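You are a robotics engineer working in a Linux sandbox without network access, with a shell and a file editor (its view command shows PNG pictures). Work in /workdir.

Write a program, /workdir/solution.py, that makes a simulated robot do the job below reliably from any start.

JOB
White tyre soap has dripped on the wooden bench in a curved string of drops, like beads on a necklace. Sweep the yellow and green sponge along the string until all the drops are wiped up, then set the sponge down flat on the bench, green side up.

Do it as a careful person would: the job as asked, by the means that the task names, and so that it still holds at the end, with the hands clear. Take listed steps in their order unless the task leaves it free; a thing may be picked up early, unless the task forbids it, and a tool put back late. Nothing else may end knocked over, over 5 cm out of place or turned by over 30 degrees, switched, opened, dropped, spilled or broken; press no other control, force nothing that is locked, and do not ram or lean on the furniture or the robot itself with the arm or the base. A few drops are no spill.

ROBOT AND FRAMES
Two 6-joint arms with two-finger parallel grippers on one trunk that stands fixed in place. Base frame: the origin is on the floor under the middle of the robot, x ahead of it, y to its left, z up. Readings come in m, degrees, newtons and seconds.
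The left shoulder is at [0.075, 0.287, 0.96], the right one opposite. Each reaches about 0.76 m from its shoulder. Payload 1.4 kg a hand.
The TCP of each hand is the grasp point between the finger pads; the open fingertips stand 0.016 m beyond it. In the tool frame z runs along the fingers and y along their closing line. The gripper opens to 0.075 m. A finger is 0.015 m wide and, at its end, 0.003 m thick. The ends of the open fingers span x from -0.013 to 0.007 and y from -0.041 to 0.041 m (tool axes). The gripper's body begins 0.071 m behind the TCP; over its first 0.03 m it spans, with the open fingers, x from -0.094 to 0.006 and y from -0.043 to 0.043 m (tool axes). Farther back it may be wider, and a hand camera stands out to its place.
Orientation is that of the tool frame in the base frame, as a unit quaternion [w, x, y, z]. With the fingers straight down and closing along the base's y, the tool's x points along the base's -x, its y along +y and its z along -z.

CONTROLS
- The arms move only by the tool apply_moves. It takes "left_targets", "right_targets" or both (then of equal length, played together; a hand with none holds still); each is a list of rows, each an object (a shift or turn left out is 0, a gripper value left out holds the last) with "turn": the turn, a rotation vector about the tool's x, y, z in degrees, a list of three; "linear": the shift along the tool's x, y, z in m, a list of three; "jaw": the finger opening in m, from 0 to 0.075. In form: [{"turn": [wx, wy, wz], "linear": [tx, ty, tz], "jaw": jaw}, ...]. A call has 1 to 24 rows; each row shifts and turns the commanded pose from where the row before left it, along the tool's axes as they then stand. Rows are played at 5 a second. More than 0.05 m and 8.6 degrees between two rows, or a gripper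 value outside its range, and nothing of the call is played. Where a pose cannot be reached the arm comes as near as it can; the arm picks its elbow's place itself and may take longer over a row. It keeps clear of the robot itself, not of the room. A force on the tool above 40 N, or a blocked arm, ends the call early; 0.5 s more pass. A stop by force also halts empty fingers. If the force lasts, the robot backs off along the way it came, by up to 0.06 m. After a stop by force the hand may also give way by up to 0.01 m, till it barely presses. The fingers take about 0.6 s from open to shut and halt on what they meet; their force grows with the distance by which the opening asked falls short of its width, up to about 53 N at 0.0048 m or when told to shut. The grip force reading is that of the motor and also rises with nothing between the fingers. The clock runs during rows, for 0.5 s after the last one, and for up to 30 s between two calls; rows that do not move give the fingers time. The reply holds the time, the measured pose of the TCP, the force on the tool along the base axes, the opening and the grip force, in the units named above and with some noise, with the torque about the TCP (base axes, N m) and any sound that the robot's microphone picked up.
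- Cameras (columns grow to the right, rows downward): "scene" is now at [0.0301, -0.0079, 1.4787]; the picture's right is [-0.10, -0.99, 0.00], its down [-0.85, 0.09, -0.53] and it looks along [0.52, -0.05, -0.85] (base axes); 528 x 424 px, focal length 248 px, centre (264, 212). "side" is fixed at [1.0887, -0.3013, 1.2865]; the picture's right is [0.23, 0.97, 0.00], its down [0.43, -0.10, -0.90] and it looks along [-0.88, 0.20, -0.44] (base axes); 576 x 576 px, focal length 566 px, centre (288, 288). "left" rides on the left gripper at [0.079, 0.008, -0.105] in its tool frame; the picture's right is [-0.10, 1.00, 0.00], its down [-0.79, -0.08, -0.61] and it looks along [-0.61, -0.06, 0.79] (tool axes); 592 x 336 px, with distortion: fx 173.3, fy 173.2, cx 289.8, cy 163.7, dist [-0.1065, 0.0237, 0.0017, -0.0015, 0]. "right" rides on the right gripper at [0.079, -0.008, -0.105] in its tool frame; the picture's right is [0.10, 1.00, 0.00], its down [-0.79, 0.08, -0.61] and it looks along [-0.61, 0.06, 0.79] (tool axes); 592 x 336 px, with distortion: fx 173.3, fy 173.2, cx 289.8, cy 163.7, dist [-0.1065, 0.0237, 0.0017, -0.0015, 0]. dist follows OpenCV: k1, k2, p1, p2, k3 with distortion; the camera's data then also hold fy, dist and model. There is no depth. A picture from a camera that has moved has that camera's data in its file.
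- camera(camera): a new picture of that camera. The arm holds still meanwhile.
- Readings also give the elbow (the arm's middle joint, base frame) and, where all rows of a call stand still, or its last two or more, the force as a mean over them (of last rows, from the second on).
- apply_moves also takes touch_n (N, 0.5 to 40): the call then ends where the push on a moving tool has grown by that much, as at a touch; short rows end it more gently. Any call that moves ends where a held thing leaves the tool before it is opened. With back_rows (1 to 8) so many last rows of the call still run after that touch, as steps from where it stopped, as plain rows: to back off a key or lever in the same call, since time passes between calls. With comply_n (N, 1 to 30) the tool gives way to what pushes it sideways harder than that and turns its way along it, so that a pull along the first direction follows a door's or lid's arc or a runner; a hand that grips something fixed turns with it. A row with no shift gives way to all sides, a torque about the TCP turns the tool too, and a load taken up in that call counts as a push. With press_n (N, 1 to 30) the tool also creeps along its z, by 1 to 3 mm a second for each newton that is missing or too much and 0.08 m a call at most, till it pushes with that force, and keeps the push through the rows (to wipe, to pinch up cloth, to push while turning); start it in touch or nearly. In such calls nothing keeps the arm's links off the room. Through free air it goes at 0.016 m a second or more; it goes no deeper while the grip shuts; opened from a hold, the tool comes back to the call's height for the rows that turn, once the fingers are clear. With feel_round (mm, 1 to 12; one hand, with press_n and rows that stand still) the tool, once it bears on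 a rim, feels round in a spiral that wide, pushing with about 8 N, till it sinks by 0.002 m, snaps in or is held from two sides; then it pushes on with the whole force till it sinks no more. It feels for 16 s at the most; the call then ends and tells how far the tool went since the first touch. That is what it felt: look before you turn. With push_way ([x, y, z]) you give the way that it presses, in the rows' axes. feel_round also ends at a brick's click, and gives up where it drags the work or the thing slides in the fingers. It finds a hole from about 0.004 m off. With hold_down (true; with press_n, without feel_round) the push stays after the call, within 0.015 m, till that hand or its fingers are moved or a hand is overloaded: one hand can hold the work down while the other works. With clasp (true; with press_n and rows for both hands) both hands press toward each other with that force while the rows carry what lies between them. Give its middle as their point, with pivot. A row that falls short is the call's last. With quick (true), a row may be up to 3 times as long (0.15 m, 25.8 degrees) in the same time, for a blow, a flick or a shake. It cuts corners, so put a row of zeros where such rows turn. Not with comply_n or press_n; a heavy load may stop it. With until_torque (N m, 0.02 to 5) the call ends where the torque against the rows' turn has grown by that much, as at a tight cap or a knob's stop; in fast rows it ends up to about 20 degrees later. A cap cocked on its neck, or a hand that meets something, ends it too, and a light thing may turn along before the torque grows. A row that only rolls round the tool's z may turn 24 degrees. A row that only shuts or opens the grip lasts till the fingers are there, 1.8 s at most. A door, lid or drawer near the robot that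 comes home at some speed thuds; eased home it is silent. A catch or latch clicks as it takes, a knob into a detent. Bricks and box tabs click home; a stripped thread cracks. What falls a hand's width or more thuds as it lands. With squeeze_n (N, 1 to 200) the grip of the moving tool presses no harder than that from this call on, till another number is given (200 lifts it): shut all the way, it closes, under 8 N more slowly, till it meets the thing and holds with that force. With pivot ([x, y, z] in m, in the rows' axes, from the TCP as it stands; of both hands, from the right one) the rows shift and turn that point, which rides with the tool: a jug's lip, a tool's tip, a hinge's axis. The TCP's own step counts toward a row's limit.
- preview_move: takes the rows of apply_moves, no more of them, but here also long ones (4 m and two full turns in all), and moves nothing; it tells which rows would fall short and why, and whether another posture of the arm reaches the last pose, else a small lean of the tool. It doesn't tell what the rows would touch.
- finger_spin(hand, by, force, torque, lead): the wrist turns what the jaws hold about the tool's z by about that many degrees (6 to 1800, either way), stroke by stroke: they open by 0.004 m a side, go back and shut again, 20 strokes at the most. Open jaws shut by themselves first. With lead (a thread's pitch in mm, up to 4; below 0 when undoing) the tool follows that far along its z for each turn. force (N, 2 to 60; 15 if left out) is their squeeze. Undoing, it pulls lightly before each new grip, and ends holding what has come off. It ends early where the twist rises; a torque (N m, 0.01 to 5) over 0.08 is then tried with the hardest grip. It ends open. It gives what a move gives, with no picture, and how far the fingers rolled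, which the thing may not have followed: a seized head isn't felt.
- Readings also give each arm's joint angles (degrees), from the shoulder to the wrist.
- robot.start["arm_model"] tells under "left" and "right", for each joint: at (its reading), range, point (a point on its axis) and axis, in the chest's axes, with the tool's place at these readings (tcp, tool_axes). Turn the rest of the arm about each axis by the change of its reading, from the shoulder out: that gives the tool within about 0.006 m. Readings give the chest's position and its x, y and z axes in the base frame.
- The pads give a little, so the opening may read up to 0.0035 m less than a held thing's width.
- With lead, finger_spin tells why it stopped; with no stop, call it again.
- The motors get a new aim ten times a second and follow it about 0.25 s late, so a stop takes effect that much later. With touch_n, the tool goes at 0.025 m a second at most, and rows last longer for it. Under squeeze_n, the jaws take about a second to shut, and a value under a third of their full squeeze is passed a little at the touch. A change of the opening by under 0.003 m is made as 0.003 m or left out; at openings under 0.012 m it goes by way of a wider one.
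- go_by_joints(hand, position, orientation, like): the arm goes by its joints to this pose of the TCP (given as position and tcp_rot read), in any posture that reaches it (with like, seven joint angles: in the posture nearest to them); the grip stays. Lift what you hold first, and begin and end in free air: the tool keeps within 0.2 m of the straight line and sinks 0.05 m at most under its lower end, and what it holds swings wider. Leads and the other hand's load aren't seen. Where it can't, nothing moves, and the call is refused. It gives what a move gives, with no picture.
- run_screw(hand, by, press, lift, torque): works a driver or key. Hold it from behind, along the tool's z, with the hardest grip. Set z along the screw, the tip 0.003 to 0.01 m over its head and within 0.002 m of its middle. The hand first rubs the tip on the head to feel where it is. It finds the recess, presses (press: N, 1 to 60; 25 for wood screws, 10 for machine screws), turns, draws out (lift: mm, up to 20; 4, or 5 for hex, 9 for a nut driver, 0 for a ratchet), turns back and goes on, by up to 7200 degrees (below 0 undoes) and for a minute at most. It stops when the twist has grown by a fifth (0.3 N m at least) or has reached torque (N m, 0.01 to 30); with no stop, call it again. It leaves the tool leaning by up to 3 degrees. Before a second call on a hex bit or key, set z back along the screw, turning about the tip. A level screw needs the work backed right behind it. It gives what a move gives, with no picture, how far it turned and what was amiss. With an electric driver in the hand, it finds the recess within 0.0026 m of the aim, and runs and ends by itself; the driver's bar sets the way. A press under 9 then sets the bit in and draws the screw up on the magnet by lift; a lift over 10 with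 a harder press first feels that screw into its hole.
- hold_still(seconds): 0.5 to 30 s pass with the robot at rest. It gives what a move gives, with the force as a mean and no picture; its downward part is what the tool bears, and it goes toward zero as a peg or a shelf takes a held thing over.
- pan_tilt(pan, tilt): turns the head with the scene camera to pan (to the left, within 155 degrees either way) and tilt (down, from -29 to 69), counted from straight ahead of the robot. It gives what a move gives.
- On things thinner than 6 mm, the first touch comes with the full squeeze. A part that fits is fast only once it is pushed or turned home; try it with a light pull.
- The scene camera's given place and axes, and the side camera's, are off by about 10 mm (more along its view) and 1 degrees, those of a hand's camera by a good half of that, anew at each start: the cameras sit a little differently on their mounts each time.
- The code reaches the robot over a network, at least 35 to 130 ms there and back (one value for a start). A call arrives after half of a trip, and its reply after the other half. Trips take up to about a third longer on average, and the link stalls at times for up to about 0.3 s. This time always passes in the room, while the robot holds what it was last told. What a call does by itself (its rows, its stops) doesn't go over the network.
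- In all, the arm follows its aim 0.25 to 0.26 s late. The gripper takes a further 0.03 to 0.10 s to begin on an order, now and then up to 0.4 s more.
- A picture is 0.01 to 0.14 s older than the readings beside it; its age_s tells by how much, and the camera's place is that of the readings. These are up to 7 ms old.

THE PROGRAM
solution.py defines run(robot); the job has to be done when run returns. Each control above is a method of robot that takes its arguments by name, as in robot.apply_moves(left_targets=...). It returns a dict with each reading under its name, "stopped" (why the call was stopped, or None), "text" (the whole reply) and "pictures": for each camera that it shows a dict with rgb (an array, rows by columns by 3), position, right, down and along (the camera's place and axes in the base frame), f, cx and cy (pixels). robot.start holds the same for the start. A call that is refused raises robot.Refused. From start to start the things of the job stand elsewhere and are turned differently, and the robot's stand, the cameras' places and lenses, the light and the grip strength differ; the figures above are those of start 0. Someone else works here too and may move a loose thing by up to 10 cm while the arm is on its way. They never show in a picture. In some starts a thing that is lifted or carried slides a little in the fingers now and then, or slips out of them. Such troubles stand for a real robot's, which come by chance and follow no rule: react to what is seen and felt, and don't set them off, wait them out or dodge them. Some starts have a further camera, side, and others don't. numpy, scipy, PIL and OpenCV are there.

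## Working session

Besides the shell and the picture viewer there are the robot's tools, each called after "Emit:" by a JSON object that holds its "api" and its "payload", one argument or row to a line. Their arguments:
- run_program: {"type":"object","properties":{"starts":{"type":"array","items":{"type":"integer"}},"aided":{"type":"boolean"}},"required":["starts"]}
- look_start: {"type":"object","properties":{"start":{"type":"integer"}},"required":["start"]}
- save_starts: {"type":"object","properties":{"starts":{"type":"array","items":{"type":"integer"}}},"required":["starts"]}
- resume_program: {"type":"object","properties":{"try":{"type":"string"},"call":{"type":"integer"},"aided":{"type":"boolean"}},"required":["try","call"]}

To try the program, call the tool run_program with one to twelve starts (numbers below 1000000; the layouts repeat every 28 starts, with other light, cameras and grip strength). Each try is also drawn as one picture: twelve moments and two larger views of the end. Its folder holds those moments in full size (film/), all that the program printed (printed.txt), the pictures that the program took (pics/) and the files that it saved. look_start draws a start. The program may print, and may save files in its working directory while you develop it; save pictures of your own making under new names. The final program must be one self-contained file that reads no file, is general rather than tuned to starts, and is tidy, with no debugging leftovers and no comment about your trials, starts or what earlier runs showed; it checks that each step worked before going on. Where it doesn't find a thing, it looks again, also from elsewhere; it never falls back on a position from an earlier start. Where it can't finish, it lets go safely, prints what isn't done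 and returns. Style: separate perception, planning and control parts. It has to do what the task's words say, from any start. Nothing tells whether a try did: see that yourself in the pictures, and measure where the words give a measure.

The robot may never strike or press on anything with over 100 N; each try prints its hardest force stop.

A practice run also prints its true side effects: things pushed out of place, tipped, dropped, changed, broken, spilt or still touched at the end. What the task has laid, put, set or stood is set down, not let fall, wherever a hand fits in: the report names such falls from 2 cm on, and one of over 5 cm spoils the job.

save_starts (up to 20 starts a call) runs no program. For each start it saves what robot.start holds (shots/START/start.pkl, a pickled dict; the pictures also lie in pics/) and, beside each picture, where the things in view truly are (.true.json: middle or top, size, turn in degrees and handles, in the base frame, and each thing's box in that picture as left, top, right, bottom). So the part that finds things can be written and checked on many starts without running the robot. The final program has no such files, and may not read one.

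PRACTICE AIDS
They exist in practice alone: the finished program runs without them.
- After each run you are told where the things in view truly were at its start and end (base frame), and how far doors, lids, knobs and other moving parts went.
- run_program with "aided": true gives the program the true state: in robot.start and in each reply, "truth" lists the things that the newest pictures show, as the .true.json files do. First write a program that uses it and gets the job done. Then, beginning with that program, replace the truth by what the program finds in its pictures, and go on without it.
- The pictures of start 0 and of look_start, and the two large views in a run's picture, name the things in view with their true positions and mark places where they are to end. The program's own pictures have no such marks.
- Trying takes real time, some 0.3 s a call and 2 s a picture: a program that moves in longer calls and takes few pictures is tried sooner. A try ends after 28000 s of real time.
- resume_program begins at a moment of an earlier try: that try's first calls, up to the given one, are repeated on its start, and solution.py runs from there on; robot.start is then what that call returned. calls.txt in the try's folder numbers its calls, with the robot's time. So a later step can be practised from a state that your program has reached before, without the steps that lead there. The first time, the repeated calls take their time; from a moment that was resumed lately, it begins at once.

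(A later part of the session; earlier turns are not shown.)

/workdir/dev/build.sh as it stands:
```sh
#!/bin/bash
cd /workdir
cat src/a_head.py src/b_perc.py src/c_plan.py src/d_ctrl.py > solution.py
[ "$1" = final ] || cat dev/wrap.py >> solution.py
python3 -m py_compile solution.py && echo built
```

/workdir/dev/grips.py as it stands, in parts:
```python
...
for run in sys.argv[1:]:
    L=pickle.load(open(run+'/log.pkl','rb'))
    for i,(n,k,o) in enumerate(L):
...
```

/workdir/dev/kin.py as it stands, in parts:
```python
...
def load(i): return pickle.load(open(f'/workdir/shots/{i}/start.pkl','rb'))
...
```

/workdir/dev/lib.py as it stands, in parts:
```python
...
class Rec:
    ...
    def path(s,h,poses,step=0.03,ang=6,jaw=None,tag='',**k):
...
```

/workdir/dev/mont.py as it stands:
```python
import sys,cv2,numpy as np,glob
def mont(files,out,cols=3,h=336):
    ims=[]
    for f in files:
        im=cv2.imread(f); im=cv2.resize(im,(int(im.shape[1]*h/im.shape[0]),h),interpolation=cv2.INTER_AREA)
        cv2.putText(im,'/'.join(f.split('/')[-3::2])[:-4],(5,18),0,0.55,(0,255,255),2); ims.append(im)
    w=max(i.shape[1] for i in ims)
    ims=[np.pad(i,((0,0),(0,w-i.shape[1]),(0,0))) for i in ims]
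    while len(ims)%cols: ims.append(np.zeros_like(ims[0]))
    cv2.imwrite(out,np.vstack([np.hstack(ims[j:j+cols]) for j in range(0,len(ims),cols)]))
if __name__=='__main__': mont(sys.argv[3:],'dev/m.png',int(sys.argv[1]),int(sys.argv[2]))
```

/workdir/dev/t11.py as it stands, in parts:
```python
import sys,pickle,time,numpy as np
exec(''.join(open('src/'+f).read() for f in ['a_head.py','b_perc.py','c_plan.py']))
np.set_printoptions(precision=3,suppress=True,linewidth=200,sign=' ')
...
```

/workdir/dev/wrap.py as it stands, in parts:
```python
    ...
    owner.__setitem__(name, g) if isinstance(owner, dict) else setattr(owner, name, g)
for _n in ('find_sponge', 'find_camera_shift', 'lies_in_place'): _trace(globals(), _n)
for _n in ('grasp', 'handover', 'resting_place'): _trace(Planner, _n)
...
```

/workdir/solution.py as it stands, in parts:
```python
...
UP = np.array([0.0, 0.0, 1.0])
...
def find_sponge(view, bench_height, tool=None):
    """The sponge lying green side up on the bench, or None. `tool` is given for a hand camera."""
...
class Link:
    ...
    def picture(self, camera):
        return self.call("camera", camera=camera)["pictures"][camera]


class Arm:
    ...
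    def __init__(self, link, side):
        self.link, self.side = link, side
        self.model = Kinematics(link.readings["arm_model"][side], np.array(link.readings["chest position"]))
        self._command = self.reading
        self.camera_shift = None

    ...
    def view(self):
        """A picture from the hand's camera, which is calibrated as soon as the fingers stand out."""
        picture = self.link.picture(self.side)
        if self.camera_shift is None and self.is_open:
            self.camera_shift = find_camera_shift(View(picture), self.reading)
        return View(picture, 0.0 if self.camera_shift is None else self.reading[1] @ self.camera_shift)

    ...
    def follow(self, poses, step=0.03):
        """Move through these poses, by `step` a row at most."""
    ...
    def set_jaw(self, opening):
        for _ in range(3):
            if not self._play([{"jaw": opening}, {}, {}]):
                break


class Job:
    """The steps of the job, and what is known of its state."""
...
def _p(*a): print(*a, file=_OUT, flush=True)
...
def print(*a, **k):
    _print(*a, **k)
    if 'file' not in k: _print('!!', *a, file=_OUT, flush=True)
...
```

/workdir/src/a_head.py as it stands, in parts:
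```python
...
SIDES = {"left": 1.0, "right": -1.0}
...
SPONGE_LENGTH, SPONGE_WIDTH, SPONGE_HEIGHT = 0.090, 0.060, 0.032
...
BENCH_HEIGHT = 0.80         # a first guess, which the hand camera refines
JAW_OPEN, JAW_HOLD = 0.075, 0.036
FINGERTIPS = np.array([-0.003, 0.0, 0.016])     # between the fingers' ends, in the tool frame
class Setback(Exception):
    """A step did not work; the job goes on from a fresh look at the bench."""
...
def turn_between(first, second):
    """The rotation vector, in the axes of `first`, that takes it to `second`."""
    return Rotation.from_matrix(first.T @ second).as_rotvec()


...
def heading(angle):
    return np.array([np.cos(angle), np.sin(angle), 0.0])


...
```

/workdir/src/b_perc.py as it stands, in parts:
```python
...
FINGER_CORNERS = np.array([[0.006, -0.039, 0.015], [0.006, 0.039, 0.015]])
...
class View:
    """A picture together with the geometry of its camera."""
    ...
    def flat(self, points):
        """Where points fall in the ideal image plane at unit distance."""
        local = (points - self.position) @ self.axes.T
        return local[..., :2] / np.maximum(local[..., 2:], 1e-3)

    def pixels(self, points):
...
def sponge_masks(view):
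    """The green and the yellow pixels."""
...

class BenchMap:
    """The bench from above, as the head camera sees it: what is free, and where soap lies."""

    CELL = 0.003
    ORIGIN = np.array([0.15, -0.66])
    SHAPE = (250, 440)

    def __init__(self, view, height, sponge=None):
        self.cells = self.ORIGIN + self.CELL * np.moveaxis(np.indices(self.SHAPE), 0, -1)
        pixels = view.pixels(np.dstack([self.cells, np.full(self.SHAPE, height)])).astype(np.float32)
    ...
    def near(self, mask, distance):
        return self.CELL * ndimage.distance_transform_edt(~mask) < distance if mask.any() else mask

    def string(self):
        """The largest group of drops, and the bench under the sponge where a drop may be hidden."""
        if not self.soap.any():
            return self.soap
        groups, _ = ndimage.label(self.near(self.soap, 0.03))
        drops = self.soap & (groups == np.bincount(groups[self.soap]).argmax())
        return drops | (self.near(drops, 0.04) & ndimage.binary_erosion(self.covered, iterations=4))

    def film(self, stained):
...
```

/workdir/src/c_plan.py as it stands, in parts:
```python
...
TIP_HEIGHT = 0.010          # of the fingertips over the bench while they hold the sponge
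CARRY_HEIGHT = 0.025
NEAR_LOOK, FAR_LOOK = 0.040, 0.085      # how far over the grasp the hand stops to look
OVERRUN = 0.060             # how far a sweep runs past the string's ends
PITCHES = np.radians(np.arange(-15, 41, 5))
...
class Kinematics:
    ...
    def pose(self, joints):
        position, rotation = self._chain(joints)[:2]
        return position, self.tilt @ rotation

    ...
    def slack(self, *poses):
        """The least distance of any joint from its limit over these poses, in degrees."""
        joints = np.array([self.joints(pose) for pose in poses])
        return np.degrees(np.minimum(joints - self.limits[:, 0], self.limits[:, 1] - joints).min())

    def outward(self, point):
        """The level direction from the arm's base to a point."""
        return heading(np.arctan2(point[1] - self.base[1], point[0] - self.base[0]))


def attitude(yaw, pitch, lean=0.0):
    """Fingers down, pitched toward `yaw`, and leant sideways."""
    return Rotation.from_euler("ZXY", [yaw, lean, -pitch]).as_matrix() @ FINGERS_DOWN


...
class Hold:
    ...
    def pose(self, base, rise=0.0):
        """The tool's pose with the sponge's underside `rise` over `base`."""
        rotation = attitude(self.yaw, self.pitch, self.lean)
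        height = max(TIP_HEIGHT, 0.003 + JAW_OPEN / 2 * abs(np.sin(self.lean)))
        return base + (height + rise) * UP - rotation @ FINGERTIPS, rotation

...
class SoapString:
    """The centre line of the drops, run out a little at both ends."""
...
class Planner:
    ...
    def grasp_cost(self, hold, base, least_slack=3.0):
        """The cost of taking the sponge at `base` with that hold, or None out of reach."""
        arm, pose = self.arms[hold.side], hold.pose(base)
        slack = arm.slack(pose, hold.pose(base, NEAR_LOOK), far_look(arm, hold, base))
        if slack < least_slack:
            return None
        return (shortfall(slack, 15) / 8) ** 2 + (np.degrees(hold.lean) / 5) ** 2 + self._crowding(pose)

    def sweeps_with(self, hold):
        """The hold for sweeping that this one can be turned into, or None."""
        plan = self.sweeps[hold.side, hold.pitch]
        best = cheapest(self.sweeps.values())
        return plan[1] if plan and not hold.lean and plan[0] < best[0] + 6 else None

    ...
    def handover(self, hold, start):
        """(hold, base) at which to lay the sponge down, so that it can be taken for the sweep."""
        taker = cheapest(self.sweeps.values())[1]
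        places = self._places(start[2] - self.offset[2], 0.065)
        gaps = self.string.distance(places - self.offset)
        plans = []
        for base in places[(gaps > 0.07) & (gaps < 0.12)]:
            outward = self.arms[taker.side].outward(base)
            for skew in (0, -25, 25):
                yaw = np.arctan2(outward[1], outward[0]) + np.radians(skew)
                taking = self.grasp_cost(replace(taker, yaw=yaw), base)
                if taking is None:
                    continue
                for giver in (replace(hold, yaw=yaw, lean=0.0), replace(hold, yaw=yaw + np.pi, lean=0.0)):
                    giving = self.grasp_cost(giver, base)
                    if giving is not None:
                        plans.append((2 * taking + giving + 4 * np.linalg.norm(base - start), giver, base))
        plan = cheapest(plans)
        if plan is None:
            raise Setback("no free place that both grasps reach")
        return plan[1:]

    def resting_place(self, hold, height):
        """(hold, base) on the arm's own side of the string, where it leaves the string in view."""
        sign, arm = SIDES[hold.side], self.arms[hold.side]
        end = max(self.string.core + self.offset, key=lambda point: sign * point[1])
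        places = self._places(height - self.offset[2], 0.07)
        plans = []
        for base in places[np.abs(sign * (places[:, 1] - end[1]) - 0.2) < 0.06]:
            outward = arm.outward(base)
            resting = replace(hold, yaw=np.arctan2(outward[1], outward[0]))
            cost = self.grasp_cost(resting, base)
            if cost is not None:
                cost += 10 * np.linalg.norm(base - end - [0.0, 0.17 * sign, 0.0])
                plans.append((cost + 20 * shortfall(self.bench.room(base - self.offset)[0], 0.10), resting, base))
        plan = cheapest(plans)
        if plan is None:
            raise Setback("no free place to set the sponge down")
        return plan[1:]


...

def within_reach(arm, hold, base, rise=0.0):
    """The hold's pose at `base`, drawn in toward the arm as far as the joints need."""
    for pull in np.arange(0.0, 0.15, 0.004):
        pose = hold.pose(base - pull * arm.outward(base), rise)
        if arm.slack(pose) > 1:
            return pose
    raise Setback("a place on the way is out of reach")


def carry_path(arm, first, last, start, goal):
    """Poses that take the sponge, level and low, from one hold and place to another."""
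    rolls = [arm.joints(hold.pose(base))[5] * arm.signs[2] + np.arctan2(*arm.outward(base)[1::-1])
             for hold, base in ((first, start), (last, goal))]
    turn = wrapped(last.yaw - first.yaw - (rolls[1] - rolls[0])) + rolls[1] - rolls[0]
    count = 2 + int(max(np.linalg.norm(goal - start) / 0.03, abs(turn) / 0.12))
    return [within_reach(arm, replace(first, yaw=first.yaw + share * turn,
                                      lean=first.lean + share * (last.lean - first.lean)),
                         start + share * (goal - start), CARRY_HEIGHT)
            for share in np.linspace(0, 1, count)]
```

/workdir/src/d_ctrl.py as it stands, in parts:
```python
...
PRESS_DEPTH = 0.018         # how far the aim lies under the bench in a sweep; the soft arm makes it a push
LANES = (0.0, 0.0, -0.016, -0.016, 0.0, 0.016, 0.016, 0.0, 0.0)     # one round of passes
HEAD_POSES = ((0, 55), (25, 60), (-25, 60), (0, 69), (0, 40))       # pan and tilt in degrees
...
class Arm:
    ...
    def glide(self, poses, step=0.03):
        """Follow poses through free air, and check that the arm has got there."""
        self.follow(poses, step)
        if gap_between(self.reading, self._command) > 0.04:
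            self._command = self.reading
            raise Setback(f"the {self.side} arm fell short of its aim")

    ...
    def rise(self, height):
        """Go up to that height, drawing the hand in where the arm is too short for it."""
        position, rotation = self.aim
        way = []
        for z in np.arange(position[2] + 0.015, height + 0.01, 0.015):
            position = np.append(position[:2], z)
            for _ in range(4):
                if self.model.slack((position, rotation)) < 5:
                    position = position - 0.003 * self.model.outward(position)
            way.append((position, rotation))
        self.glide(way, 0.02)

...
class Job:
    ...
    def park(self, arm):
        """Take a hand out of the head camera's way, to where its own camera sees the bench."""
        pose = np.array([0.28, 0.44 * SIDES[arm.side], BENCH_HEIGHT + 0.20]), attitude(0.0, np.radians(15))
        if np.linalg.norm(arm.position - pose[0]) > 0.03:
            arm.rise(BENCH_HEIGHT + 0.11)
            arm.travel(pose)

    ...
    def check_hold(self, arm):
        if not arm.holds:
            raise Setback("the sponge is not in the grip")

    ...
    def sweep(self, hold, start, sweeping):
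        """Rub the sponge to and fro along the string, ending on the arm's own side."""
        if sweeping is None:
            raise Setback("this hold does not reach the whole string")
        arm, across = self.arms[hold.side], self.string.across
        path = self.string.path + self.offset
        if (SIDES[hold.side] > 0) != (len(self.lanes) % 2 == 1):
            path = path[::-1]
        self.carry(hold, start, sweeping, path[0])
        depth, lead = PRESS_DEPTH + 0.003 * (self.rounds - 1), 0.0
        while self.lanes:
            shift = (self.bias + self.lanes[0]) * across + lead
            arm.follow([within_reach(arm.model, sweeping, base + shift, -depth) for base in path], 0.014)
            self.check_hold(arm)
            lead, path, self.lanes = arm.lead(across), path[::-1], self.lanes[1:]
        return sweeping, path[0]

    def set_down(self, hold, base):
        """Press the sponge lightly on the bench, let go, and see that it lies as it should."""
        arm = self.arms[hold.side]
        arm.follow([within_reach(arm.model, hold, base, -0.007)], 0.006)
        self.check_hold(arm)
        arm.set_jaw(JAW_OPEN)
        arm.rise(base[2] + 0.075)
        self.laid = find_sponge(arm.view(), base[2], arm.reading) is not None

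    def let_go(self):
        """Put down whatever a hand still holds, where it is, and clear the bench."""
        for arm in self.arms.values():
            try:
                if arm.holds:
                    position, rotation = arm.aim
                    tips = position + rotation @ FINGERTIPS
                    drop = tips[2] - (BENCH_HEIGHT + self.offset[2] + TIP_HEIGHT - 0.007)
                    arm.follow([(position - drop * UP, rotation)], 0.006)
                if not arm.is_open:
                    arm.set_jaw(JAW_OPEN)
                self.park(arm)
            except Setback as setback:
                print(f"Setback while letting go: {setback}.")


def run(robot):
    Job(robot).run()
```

View /workdir/dev/m.png

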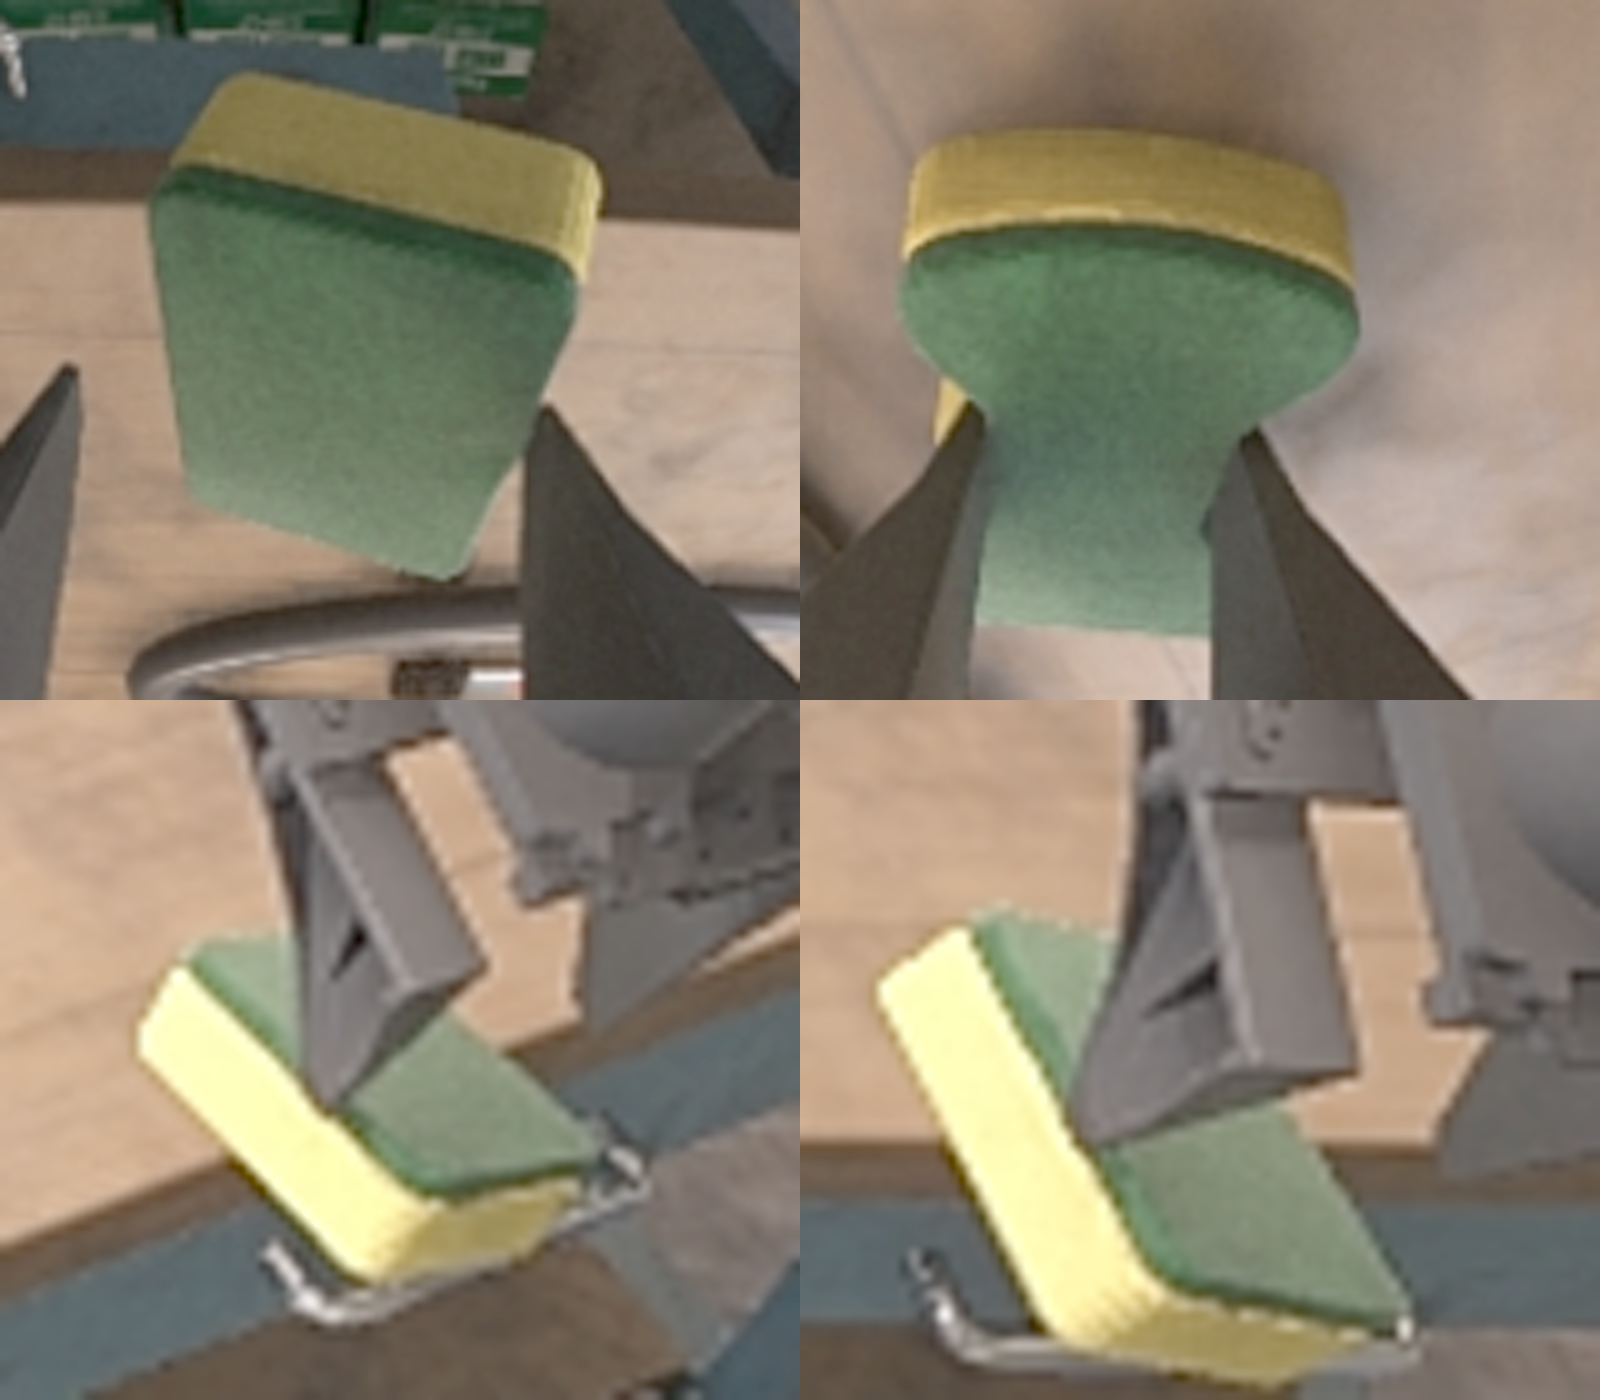

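```bash
cd /workdir && cat > dev/exp.sh <<'E'
#!/bin/bash
# builds an experiment: library + wrapper + the given file
cd /workdir
dev/build.sh >/dev/null
python3 - "$2" >> solution.py <<'P'
import sys,pickle
s=pickle.load(open((sys.argv[1] or 'runs/007_start10')+'/log.pkl','rb'))[0][2]
print('\n_MODEL =',repr(s['arm_model']))
print('_START =',repr({k:v for k,v in s.items() if k not in('pictures','arm_model','text')}))
P
cat $1 >> solution.py
python3 -m py_compile solution.py && echo built
E
chmod +x dev/exp.sh; cat > dev/x1.py <<'E'

def _run(robot):
    st = dict(_START); st.update(robot.start); st['arm_model'] = _MODEL; robot.start = st
    job = Job(robot); arm = job.arms['right']; arm.camera_shift = np.array([-0.0003,-0.0015,0.0013])
    arm.follow([arm.aim])
    p0, R = arm.aim
    def look(tag):
        _p(tag); find_sponge(arm.view(), 0.815, arm.reading); job.link.picture('side') if 'side' in _START.get('cams', ['side']) else None
    look('opened')
    arm.follow([(p0 + 0.04*UP, R)], 0.01); look('up')
    arm.follow([(p0 - 0.012*UP, R)], 0.01); look('down deep')
    arm.follow([(p0 + 0.04*UP, R)], 0.01); look('up')
    arm.follow([(p0 - 0.008*UP, R)], 0.01); arm.set_jaw(0.05); arm.set_jaw(0.075); look('squeezed')
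    arm.follow([(p0 + 0.04*UP, R)], 0.01); look('up')
    h = R[:,0]*[1,1,0]; h/=np.linalg.norm(h)
    arm.follow([(p0 - 0.008*UP, R), (p0 - 0.008*UP + 0.06*h, R)], 0.01); look('slid')
    arm.follow([(p0 + 0.04*UP+0.06*h, R)], 0.01); look('up')
E
dev/exp.sh dev/x1.py
```

```text
built
```

Emit:
{"api": "resume_program", "payload": {
  "try": "007_start10",
  "call": 20
}}

```text
start 10: the program ran to its end; ended at 46 s after 27 calls; force stops 0; side effects: sponge was laid on the spill, not wiped over it; picture: runs/008_start10/film.png
truly, at the start (base frame, m): sponge middle [0.583, -0.236, 0.816]
truly, at the end (base frame, m): sponge middle [0.48, -0.092, 0.816]; new inner tube valve middle [0.674, -0.19, 0.836], turned -90.0 degrees; red valve tool middle [0.71, 0.199, 0.806], turned -70.0 degrees; new inner tube middle [0.794, -0.19, 0.819]; left bench drawer middle [0.538, 0.42, 0.685], slid to 0.0 (shut 0.0, open 0.33); soap brush middle [0.81, -0.22, 0.808], turned -90.0 degrees; thirteenth length of the rear tyre bead middle [0.717, 0.454, 0.898], turned to -0.0 degrees (shut 0.0, open 85.0)
truly, parts that move: left bench drawer slides from 0 (shut) to 330 (open) mm: 0 at the start, 0 to 0 on the way, 0 at the end; thirteenth length of the rear tyre bead turns from 0 (shut) to 85 (open) degrees: -0 at the start, -0 to -0 on the way, -0 at the end; right bench drawer slides from 0 (shut) to 330 (open) mm: 0 at the start, 0 to 0 on the way, 0 at the end
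```

```bash
cd /workdir && cut -c1-200 runs/008_start10/trace.txt; python3 dev/mont.py 4 300 $(ls runs/008_start10/pics/*_right.png)
```

```text
[1] r n=1 t=27.7 p=[ 0.4655 -0.0745  0.8421] d=[0. 0. 0.] dr=[0. 0. 0.] F=[0.2, -0.1, 2.4] op=0.075 g=0.1 
opened
  >> [2] find_sponge: Sponge([ 0.4707 -0.0788  0.8102] yaw -42.9 tilt [-2.4  2.2] mis 0.31)
[4] r n=5 t=29.7 p=[ 0.4617 -0.0767  0.8663] d=[ -4.  -2. -16.] dr=[-0.9  1.5  0. ] F=[0.0, -0.4, -2.4] op=0.075 g=0.0 
up
  >> [5] find_sponge: Sponge([ 0.4709 -0.0788  0.8126] yaw -42.6 tilt [-2.6  1.9] mis 0.34)
[7] r n=6 t=31.9 p=[ 0.4659 -0.0736  0.8301] d=[0. 1. 0.] dr=[-0.1 -0.1  0.1] F=[-1.1, 0.0, 2.4] op=0.075 g=0.0 
down deep
  >> [8] find_sponge: Sponge([ 0.4698 -0.078   0.8093] yaw -42.7 tilt [-2.7  1.9] mis 0.44)
[10] r n=6 t=34.0 p=[ 0.4615 -0.0768  0.8663] d=[ -4.  -2. -16.] dr=[-1.1  1.6  0.1] F=[0.8, 0.1, -2.8] op=0.075 g=0.0 
up
  >> [11] find_sponge: Sponge([ 0.4698 -0.0823  0.8187] yaw -40.3 tilt [-14.    9.1] mis 0.44)
[13] r n=5 t=35.9 p=[ 0.4668 -0.0734  0.8347] d=[1. 1. 1.] dr=[-0.  -0.4  0.1] F=[2.4, 0.8, 1.9] op=0.075 g=0.0 
[14] r n=3 t=37.4 p=[ 0.4671 -0.0746  0.8343] d=[ 2. -0.  0.] dr=[ 0.  -0.3  0. ] F=[0.3, -1.4, 2.4] op=0.0508 g=4.0 
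[16] r n=3 t=38.9 p=[ 0.4656 -0.0749  0.8326] d=[ 0. -0. -1.] dr=[-0.4  0.   0.1] F=[-1.3, -1.4, 0.9] op=0.075 g=0.1 
squeezed
  >> [17] find_sponge: Sponge([ 0.4725 -0.0794  0.8097] yaw -42.2 tilt [-2.6  1.8] mis 0.45)
[19] r n=5 t=40.8 p=[ 0.4613 -0.0769  0.8658] d=[ -4.  -2. -16.] dr=[-1.3  1.8  0.1] F=[0.4, -0.4, -3.0] op=0.075 g=0.1 
up
  >> [20] find_sponge: Sponge([ 0.4702 -0.0828  0.819 ] yaw -40.8 tilt [-14.1   8.5] mis 0.50)
[22] r n=12 t=44.2 p=[ 0.4228 -0.0354  0.8237] d=[  0.  -3. -10.] dr=[-1.   0.9  0. ] F=[2.4, 0.1, -0.7] op=0.075 g=0.1 
slid
  >> [23] find_sponge: Sponge([ 0.4738 -0.0715  0.8091] yaw -40.0 tilt [-3.5  1.7] mis 0.30)
[25] r n=5 t=46.1 p=[ 0.4204 -0.0369  0.8664] d=[ -2.  -4. -16.] dr=[-1.5  1.7  0.1] F=[0.3, -0.6, -2.8] op=0.075 g=0.1 
up
  >> [26] find_sponge: Sponge([ 0.4719 -0.0716  0.812 ] yaw -37.7 tilt [-2.9  1.2] mis 0.33)
```

View /workdir/dev/m.png

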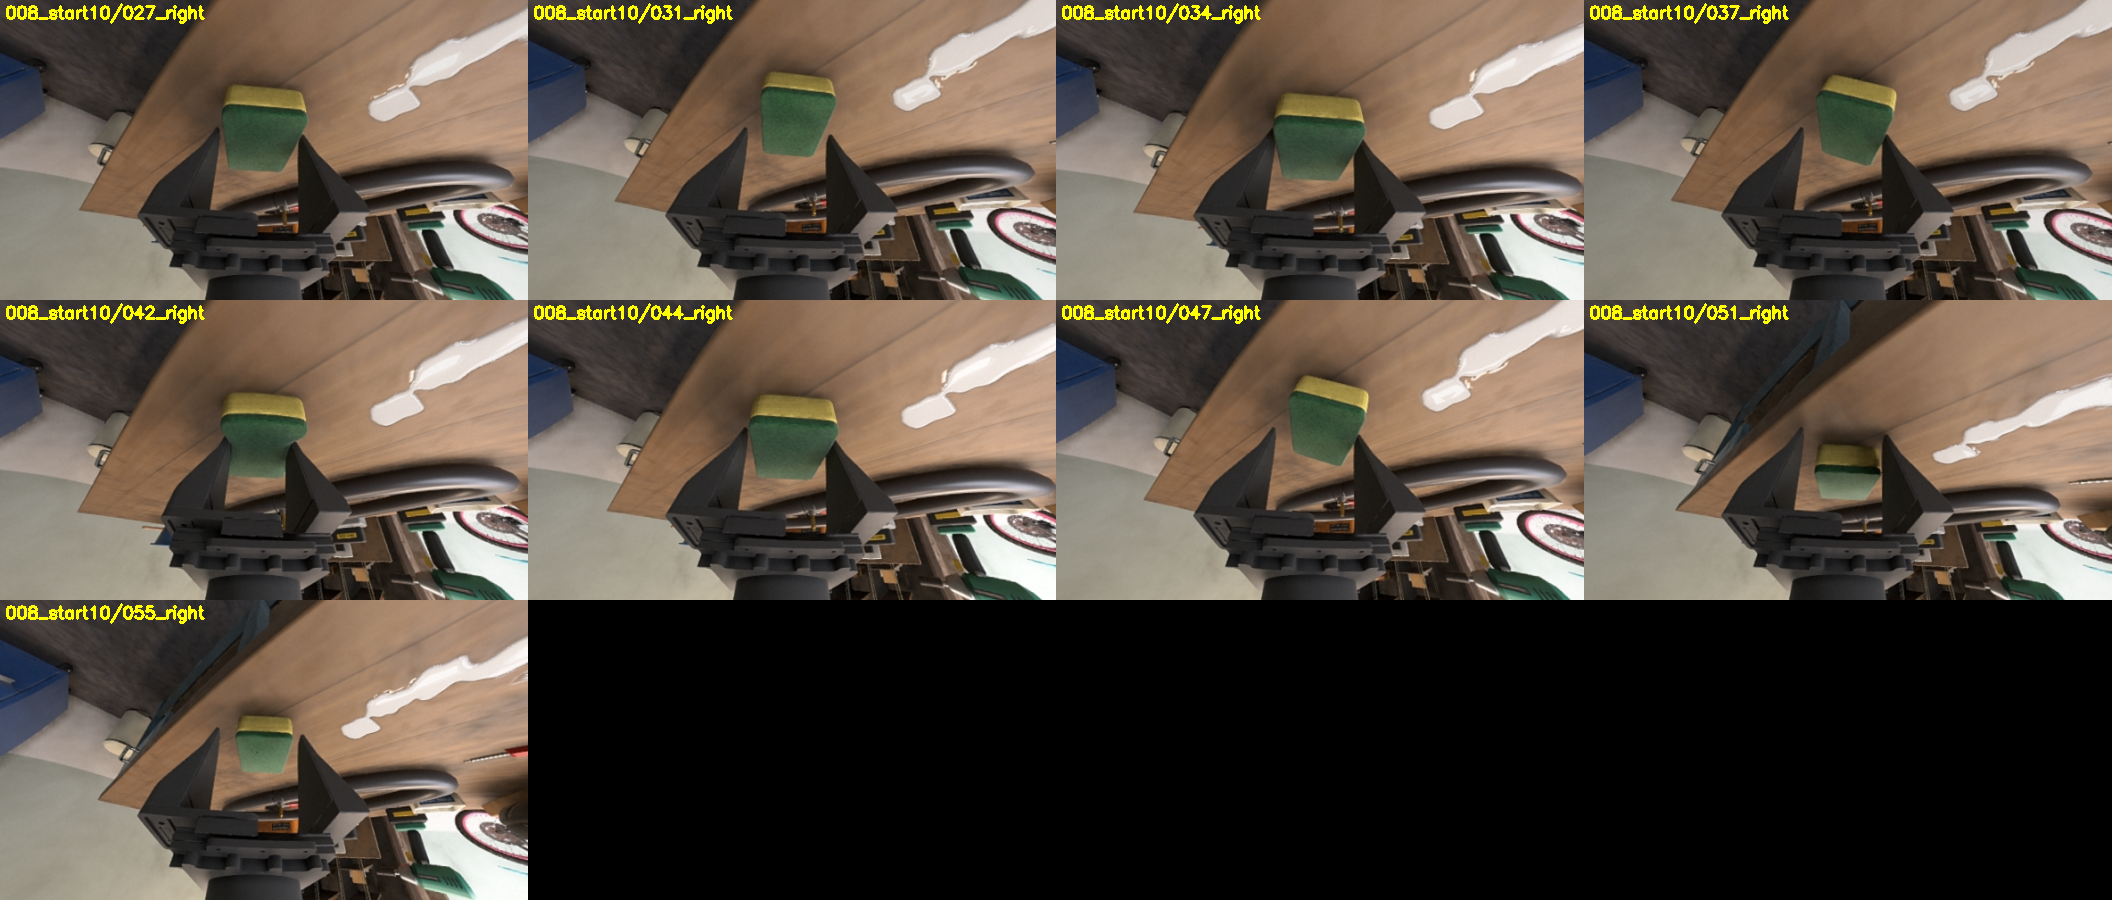

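```bash
cd /workdir && cat > dev/maps.py <<'E'
import sys,pickle,numpy as np
exec(''.join(open('/workdir/src/'+f).read() for f in ['a_head.py','b_perc.py','c_plan.py']))
ims=[]
for run in sys.argv[1:]:
    L=pickle.load(open(run+'/log.pkl','rb'))
    P=[o['pictures']['scene'] for n,k,o in L if n=='camera' and k['camera']=='scene']
    v=View(P[0]); b=BenchMap(v,0.8,find_sponge(v,0.8)); st=b.string(); S=SoapString(b.cells[st],0.8)
    c=((S.core.mean(0)[:2]-b.ORIGIN)/b.CELL).astype(int)
    for j,p in enumerate((P[0],P[-1])):
        im=np.clip(BenchMap(View(p),0.8).rgb,0,255).astype(np.uint8)[...,::-1].copy()
        Z=2; im=cv2.resize(im,None,fx=Z,fy=Z,interpolation=cv2.INTER_CUBIC)
        if j==0:
            cs,_=cv2.findContours(cv2.resize(st.astype(np.uint8),None,fx=Z,fy=Z,interpolation=0),1,1); cv2.drawContours(im,cs,-1,(255,0,0),1)
            cv2.polylines(im,[(((S.path[:,:2]-b.ORIGIN)/b.CELL+.5)*Z)[:,::-1].astype(np.int32)],False,(0,0,255),1)
        im=np.pad(im,((200,200),(200,200),(0,0)))[200+Z*(c[0]-45):200+Z*(c[0]+55),200+Z*(c[1]-125):200+Z*(c[1]+125)][::-1,::-1].copy()
        cv2.putText(im,run.split('start')[-1],(3,16),0,0.6,(0,255,255),2); ims.append(im)
C=4
while len(ims)%C: ims.append(np.zeros_like(ims[0]))
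cv2.imwrite('/workdir/dev/m.png',np.vstack([np.hstack(ims[j:j+C]) for j in range(0,len(ims),C)]))
E
python3 dev/maps.py runs/007_start*
```

```text
(no output)
```

View /workdir/dev/m.png

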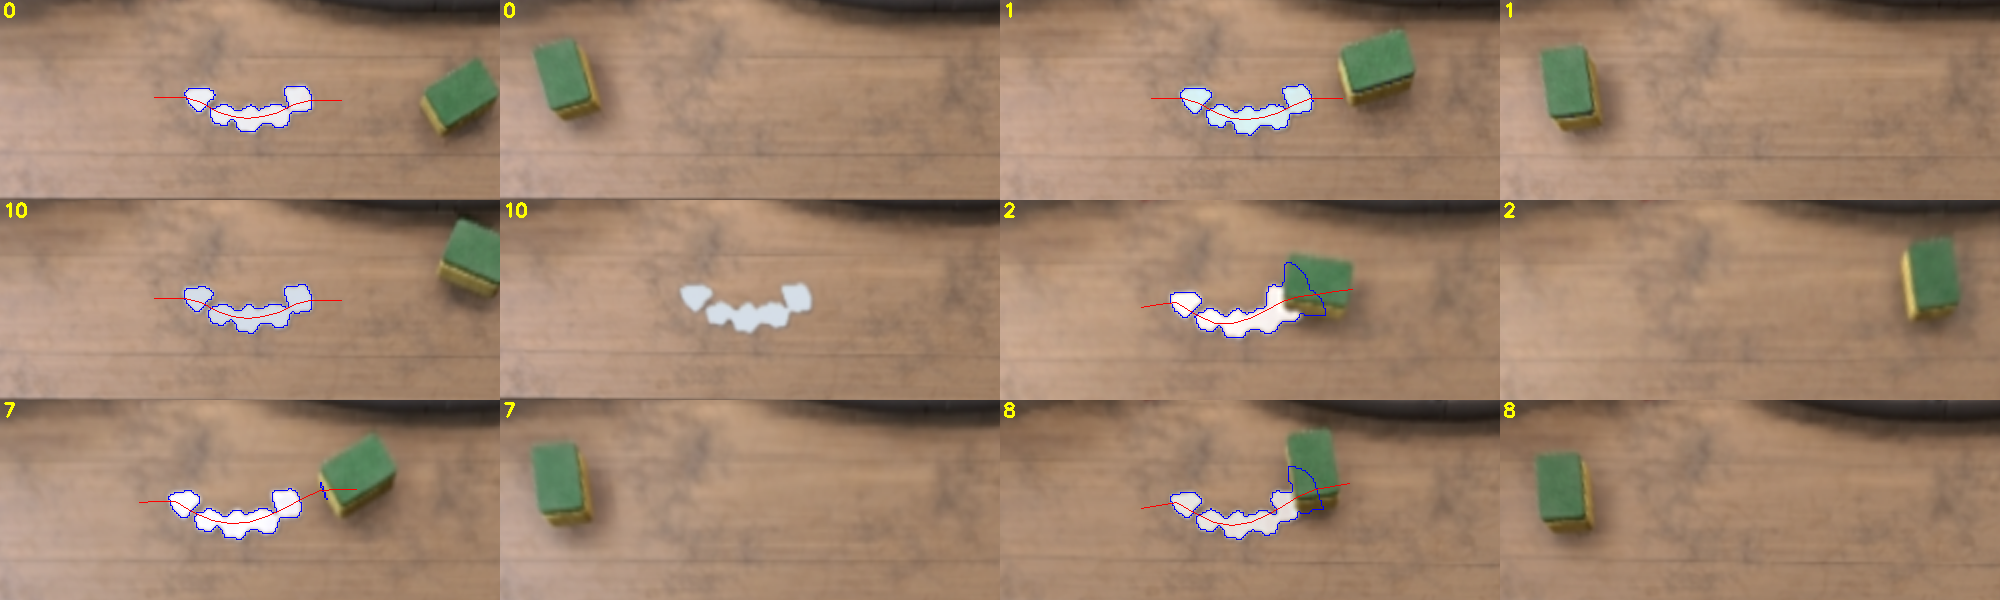

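```bash
cd /workdir && python3 - <<'E'
def edit(f,*pairs):
    s=open(f).read()
    for a,b in pairs:
        assert s.count(a)==1,(f,a,s.count(a))
        s=s.replace(a,b)
    open(f,'w').write(s)
def between(f,a,b):
    s=open(f).read(); return s[s.index(a):s.index(b,s.index(a))]

edit('src/b_perc.py',
('''        return drops | (self.near(drops, 0.04) & ndimage.binary_erosion(self.covered, iterations=4))
''','''        return drops | (self.near(drops & self.covered, 0.03) & ndimage.binary_erosion(self.covered, iterations=4))
'''),
('''class BenchMap:
''','''def hangs_on_finger(view, tool):
    """Whether the sponge shows at an open fingertip, and too large to be down on the bench."""
    labels, _ = ndimage.label(ndimage.binary_closing(np.logical_or(*sponge_masks(view))))
    tips = np.round(view.pixels(tool[0] + FINGER_CORNERS @ tool[1].T)).astype(int)
    beside = np.concatenate([labels[row - 14:row + 14, column - 14:column + 14].ravel() for column, row in tips])
    area = np.bincount(labels.ravel())[beside[beside > 0]].max(initial=0)
    return area > SPONGE_LENGTH * SPONGE_WIDTH * (view.matrix[0, 0] / 0.2) ** 2


class BenchMap:
'''))

edit('src/c_plan.py',
('''self.base[1], point[0] - self.base[0]))
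''','''self.base[1], point[0] - self.base[0]))

    def drawn_in(self, pose, slack=1.0):
        """The pose, drawn in toward the arm's base as far as it takes to reach it."""
        poses = ((pose[0] - pull * self.outward(pose[0]), pose[1]) for pull in np.arange(0.0, 0.12, 0.003))
        return next((nearer for nearer in poses if self.slack(nearer) > slack), pose)
'''),
(between('src/c_plan.py','def within_reach','def carry_path'),''),
(between('src/c_plan.py','    return [within_reach','            for share in np.linspace'),
'''    lean, way = last.lean - first.lean, goal - start
    return [arm.drawn_in(replace(first, yaw=first.yaw + share * turn, lean=first.lean + share * lean)
                         .pose(start + share * way, CARRY_HEIGHT))
'''),
('''OVERRUN = 0.060 ''','''WITHDRAWAL = 0.07           # how far the open fingers slide back to leave the sponge
OVERRUN = 0.060 '''),
('''    def sweeps_with(self''','''    def laying_cost(self, hold, base):
        """The cost of laying the sponge at `base` and withdrawing from it, or None out of reach."""
        costs = [self.grasp_cost(hold, place) for place in (base, base - WITHDRAWAL * heading(hold.yaw))]
        return None if None in costs else max(costs)

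    def sweeps_with(self'''),
('giving = self.grasp_cost(giver, base)','giving = self.laying_cost(giver, base)'),
('cost = self.grasp_cost(resting, base)','cost = self.laying_cost(resting, base)'),
)

f='src/d_ctrl.py'
edit(f,
(between(f,'        position, rotation = self.aim\n        way = []','        self.glide(way, 0.02)'),
'''        position, rotation = self.aim
        way = []
        for z in np.arange(position[2] + 0.015, height + 0.01, 0.015):
            way.append(self.model.drawn_in((np.append(position[:2], z), rotation), 3.0))
'''),
('within_reach(arm.model, sweeping, base + shift, -depth)','arm.model.drawn_in(sweeping.pose(base + shift, -depth))'),
(between(f,'    def set_down(self','def run(robot)'),
'''    def set_down(self, hold, base):
        """Press the sponge lightly on the bench, let go, and see that it lies flat."""
        arm = self.arms[hold.side]
        arm.follow([arm.model.drawn_in(hold.pose(base, -SETTING_DEPTH))], 0.006)
        self.check_hold(arm)
        sponge = find_sponge(self.release(arm), base[2], arm.reading)
        if sponge is None or np.linalg.norm(turn_between(arm.model.tilt, sponge.tilt)) > np.radians(10):
            raise Setback("the sponge is not seen to lie flat")
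        self.laid = True

    def release(self, arm):
        """Open the hand and leave the sponge behind; returns the hand camera's view from above.

        The fingers slide out along its sides, since they can snag it when they rise beside it.
        """
        arm.set_jaw(JAW_OPEN)
        position, rotation = arm.aim
        back = heading(np.arctan2(rotation[1, 0], rotation[0, 0]))
        for way in (back, -back, back):
            arm.follow([(position, rotation)], 0.008)
            position = arm.model.drawn_in((position + WITHDRAWAL * way, rotation))[0]
            arm.follow([(position + 0.012 * UP, rotation)], 0.012)
            arm.rise(position[2] + 0.06)
            view = arm.view()
            if not hangs_on_finger(view, arm.reading):
                return view
        raise Setback("the sponge clings to a finger")

    def let_go(self):
        """Put down whatever a hand near the bench may hold, where it is, and park the hands."""
        for arm in self.arms.values():
            try:
                position, rotation = arm.aim
                height = (position + rotation @ FINGERTIPS)[2] - BENCH_HEIGHT - self.offset[2]
                if arm.holds:
                    arm.follow([(position - (height - TIP_HEIGHT + SETTING_DEPTH) * UP, rotation)], 0.006)
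                if not arm.is_open or height < SPONGE_HEIGHT:
                    self.release(arm)
                self.park(arm)
            except Setback as setback:
                print(f"Setback while letting go: {setback}.")


'''),
('''LANES = (''','''SETTING_DEPTH = 0.007       # the same when the sponge is set down
LANES = ('''),
)
edit('dev/wrap.py',("'lies_in_place')","'lies_in_place', 'hangs_on_finger')"))
E
dev/build.sh; cat > dev/t12.py <<'E'
import sys,pickle,numpy as np
exec(''.join(open('/workdir/src/'+f).read() for f in ['a_head.py','b_perc.py','c_plan.py']))
for run in sys.argv[1:]:
    L=pickle.load(open(run+'/log.pkl','rb')); r={}; out=[]
    for i,(n,k,o) in enumerate(L[:70]):
        r.update(o)
        if n=='camera' and k['camera'] in SIDES and r[k['camera']+'_opening']>0.07:
            h=k['camera']; w,x,y,z=r[h+'_tcp_rot']; tool=np.array(r[h+'_position']),Rotation.from_quat([x,y,z,w]).as_matrix()
            v=View(o['pictures'][h]); 
            out.append(f"{i}:z{tool[0][2]:.3f}:{int(hangs_on_finger(v,tool))}:{np.logical_or(*sponge_masks(v)).sum()}")
    print(run,*out)
E
python3 dev/t12.py runs/008_start10 runs/007_start*
```

```text
built
runs/008_start10 2:z0.842:1:10315 5:z0.866:1:9315 8:z0.830:1:10501 11:z0.866:1:9405 17:z0.833:1:10004 20:z0.866:1:9250 23:z0.824:0:5361 26:z0.866:0:5454
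runs/007_start0 5:z1.001:0:2462 7:z0.908:0:4373 9:z0.870:0:7718 11:z0.867:1:7930 14:z0.824:1:6204 42:z0.871:0:6994
runs/007_start1 5:z0.999:0:2470 7:z0.913:0:4526 9:z0.873:1:5988 14:z0.824:1:8199 22:z0.870:1:7049 27:z1.000:0:1953 29:z0.914:0:3936 31:z0.879:0:5956 34:z0.838:1:7353 62:z0.879:1:6184
runs/007_start10 5:z1.000:0:1673 7:z0.912:0:4780 9:z0.883:1:7485 11:z0.885:1:7651 13:z0.886:0:7708 15:z0.841:1:10388 22:z0.885:1:9272 27:z1.001:0:1313 28:z1.000:1:8440 31:z1.001:0:1311 32:z1.000:1:8406 35:z1.001:0:1318 36:z1.000:1:8349 39:z1.001:0:1313 40:z1.000:1:8342 43:z1.001:0:1299 44:z1.000:1:8270 47:z1.001:0:1305 48:z1.000:1:8223 51:z1.001:0:1327 52:z1.000:1:8213 55:z1.001:0:1315 56:z1.000:1:8214 59:z1.001:0:1321 60:z1.000:1:8243 63:z1.001:0:1312 64:z1.000:1:8209 67:z1.001:0:1318 68:z1.000:1:8224
runs/007_start2 5:z1.000:0:2084 7:z0.907:0:4389 9:z0.871:1:5986 12:z0.831:1:6250 39:z0.875:0:5379
runs/007_start7 4:z1.001:0:1437 6:z0.907:0:7166 8:z0.882:0:8383 13:z0.836:1:7715 41:z0.880:1:7560
runs/007_start8 5:z0.999:0:1479 7:z0.908:0:3972 9:z0.876:1:6727 11:z0.879:1:7068 15:z0.833:1:6713 42:z0.878:0:6109
```

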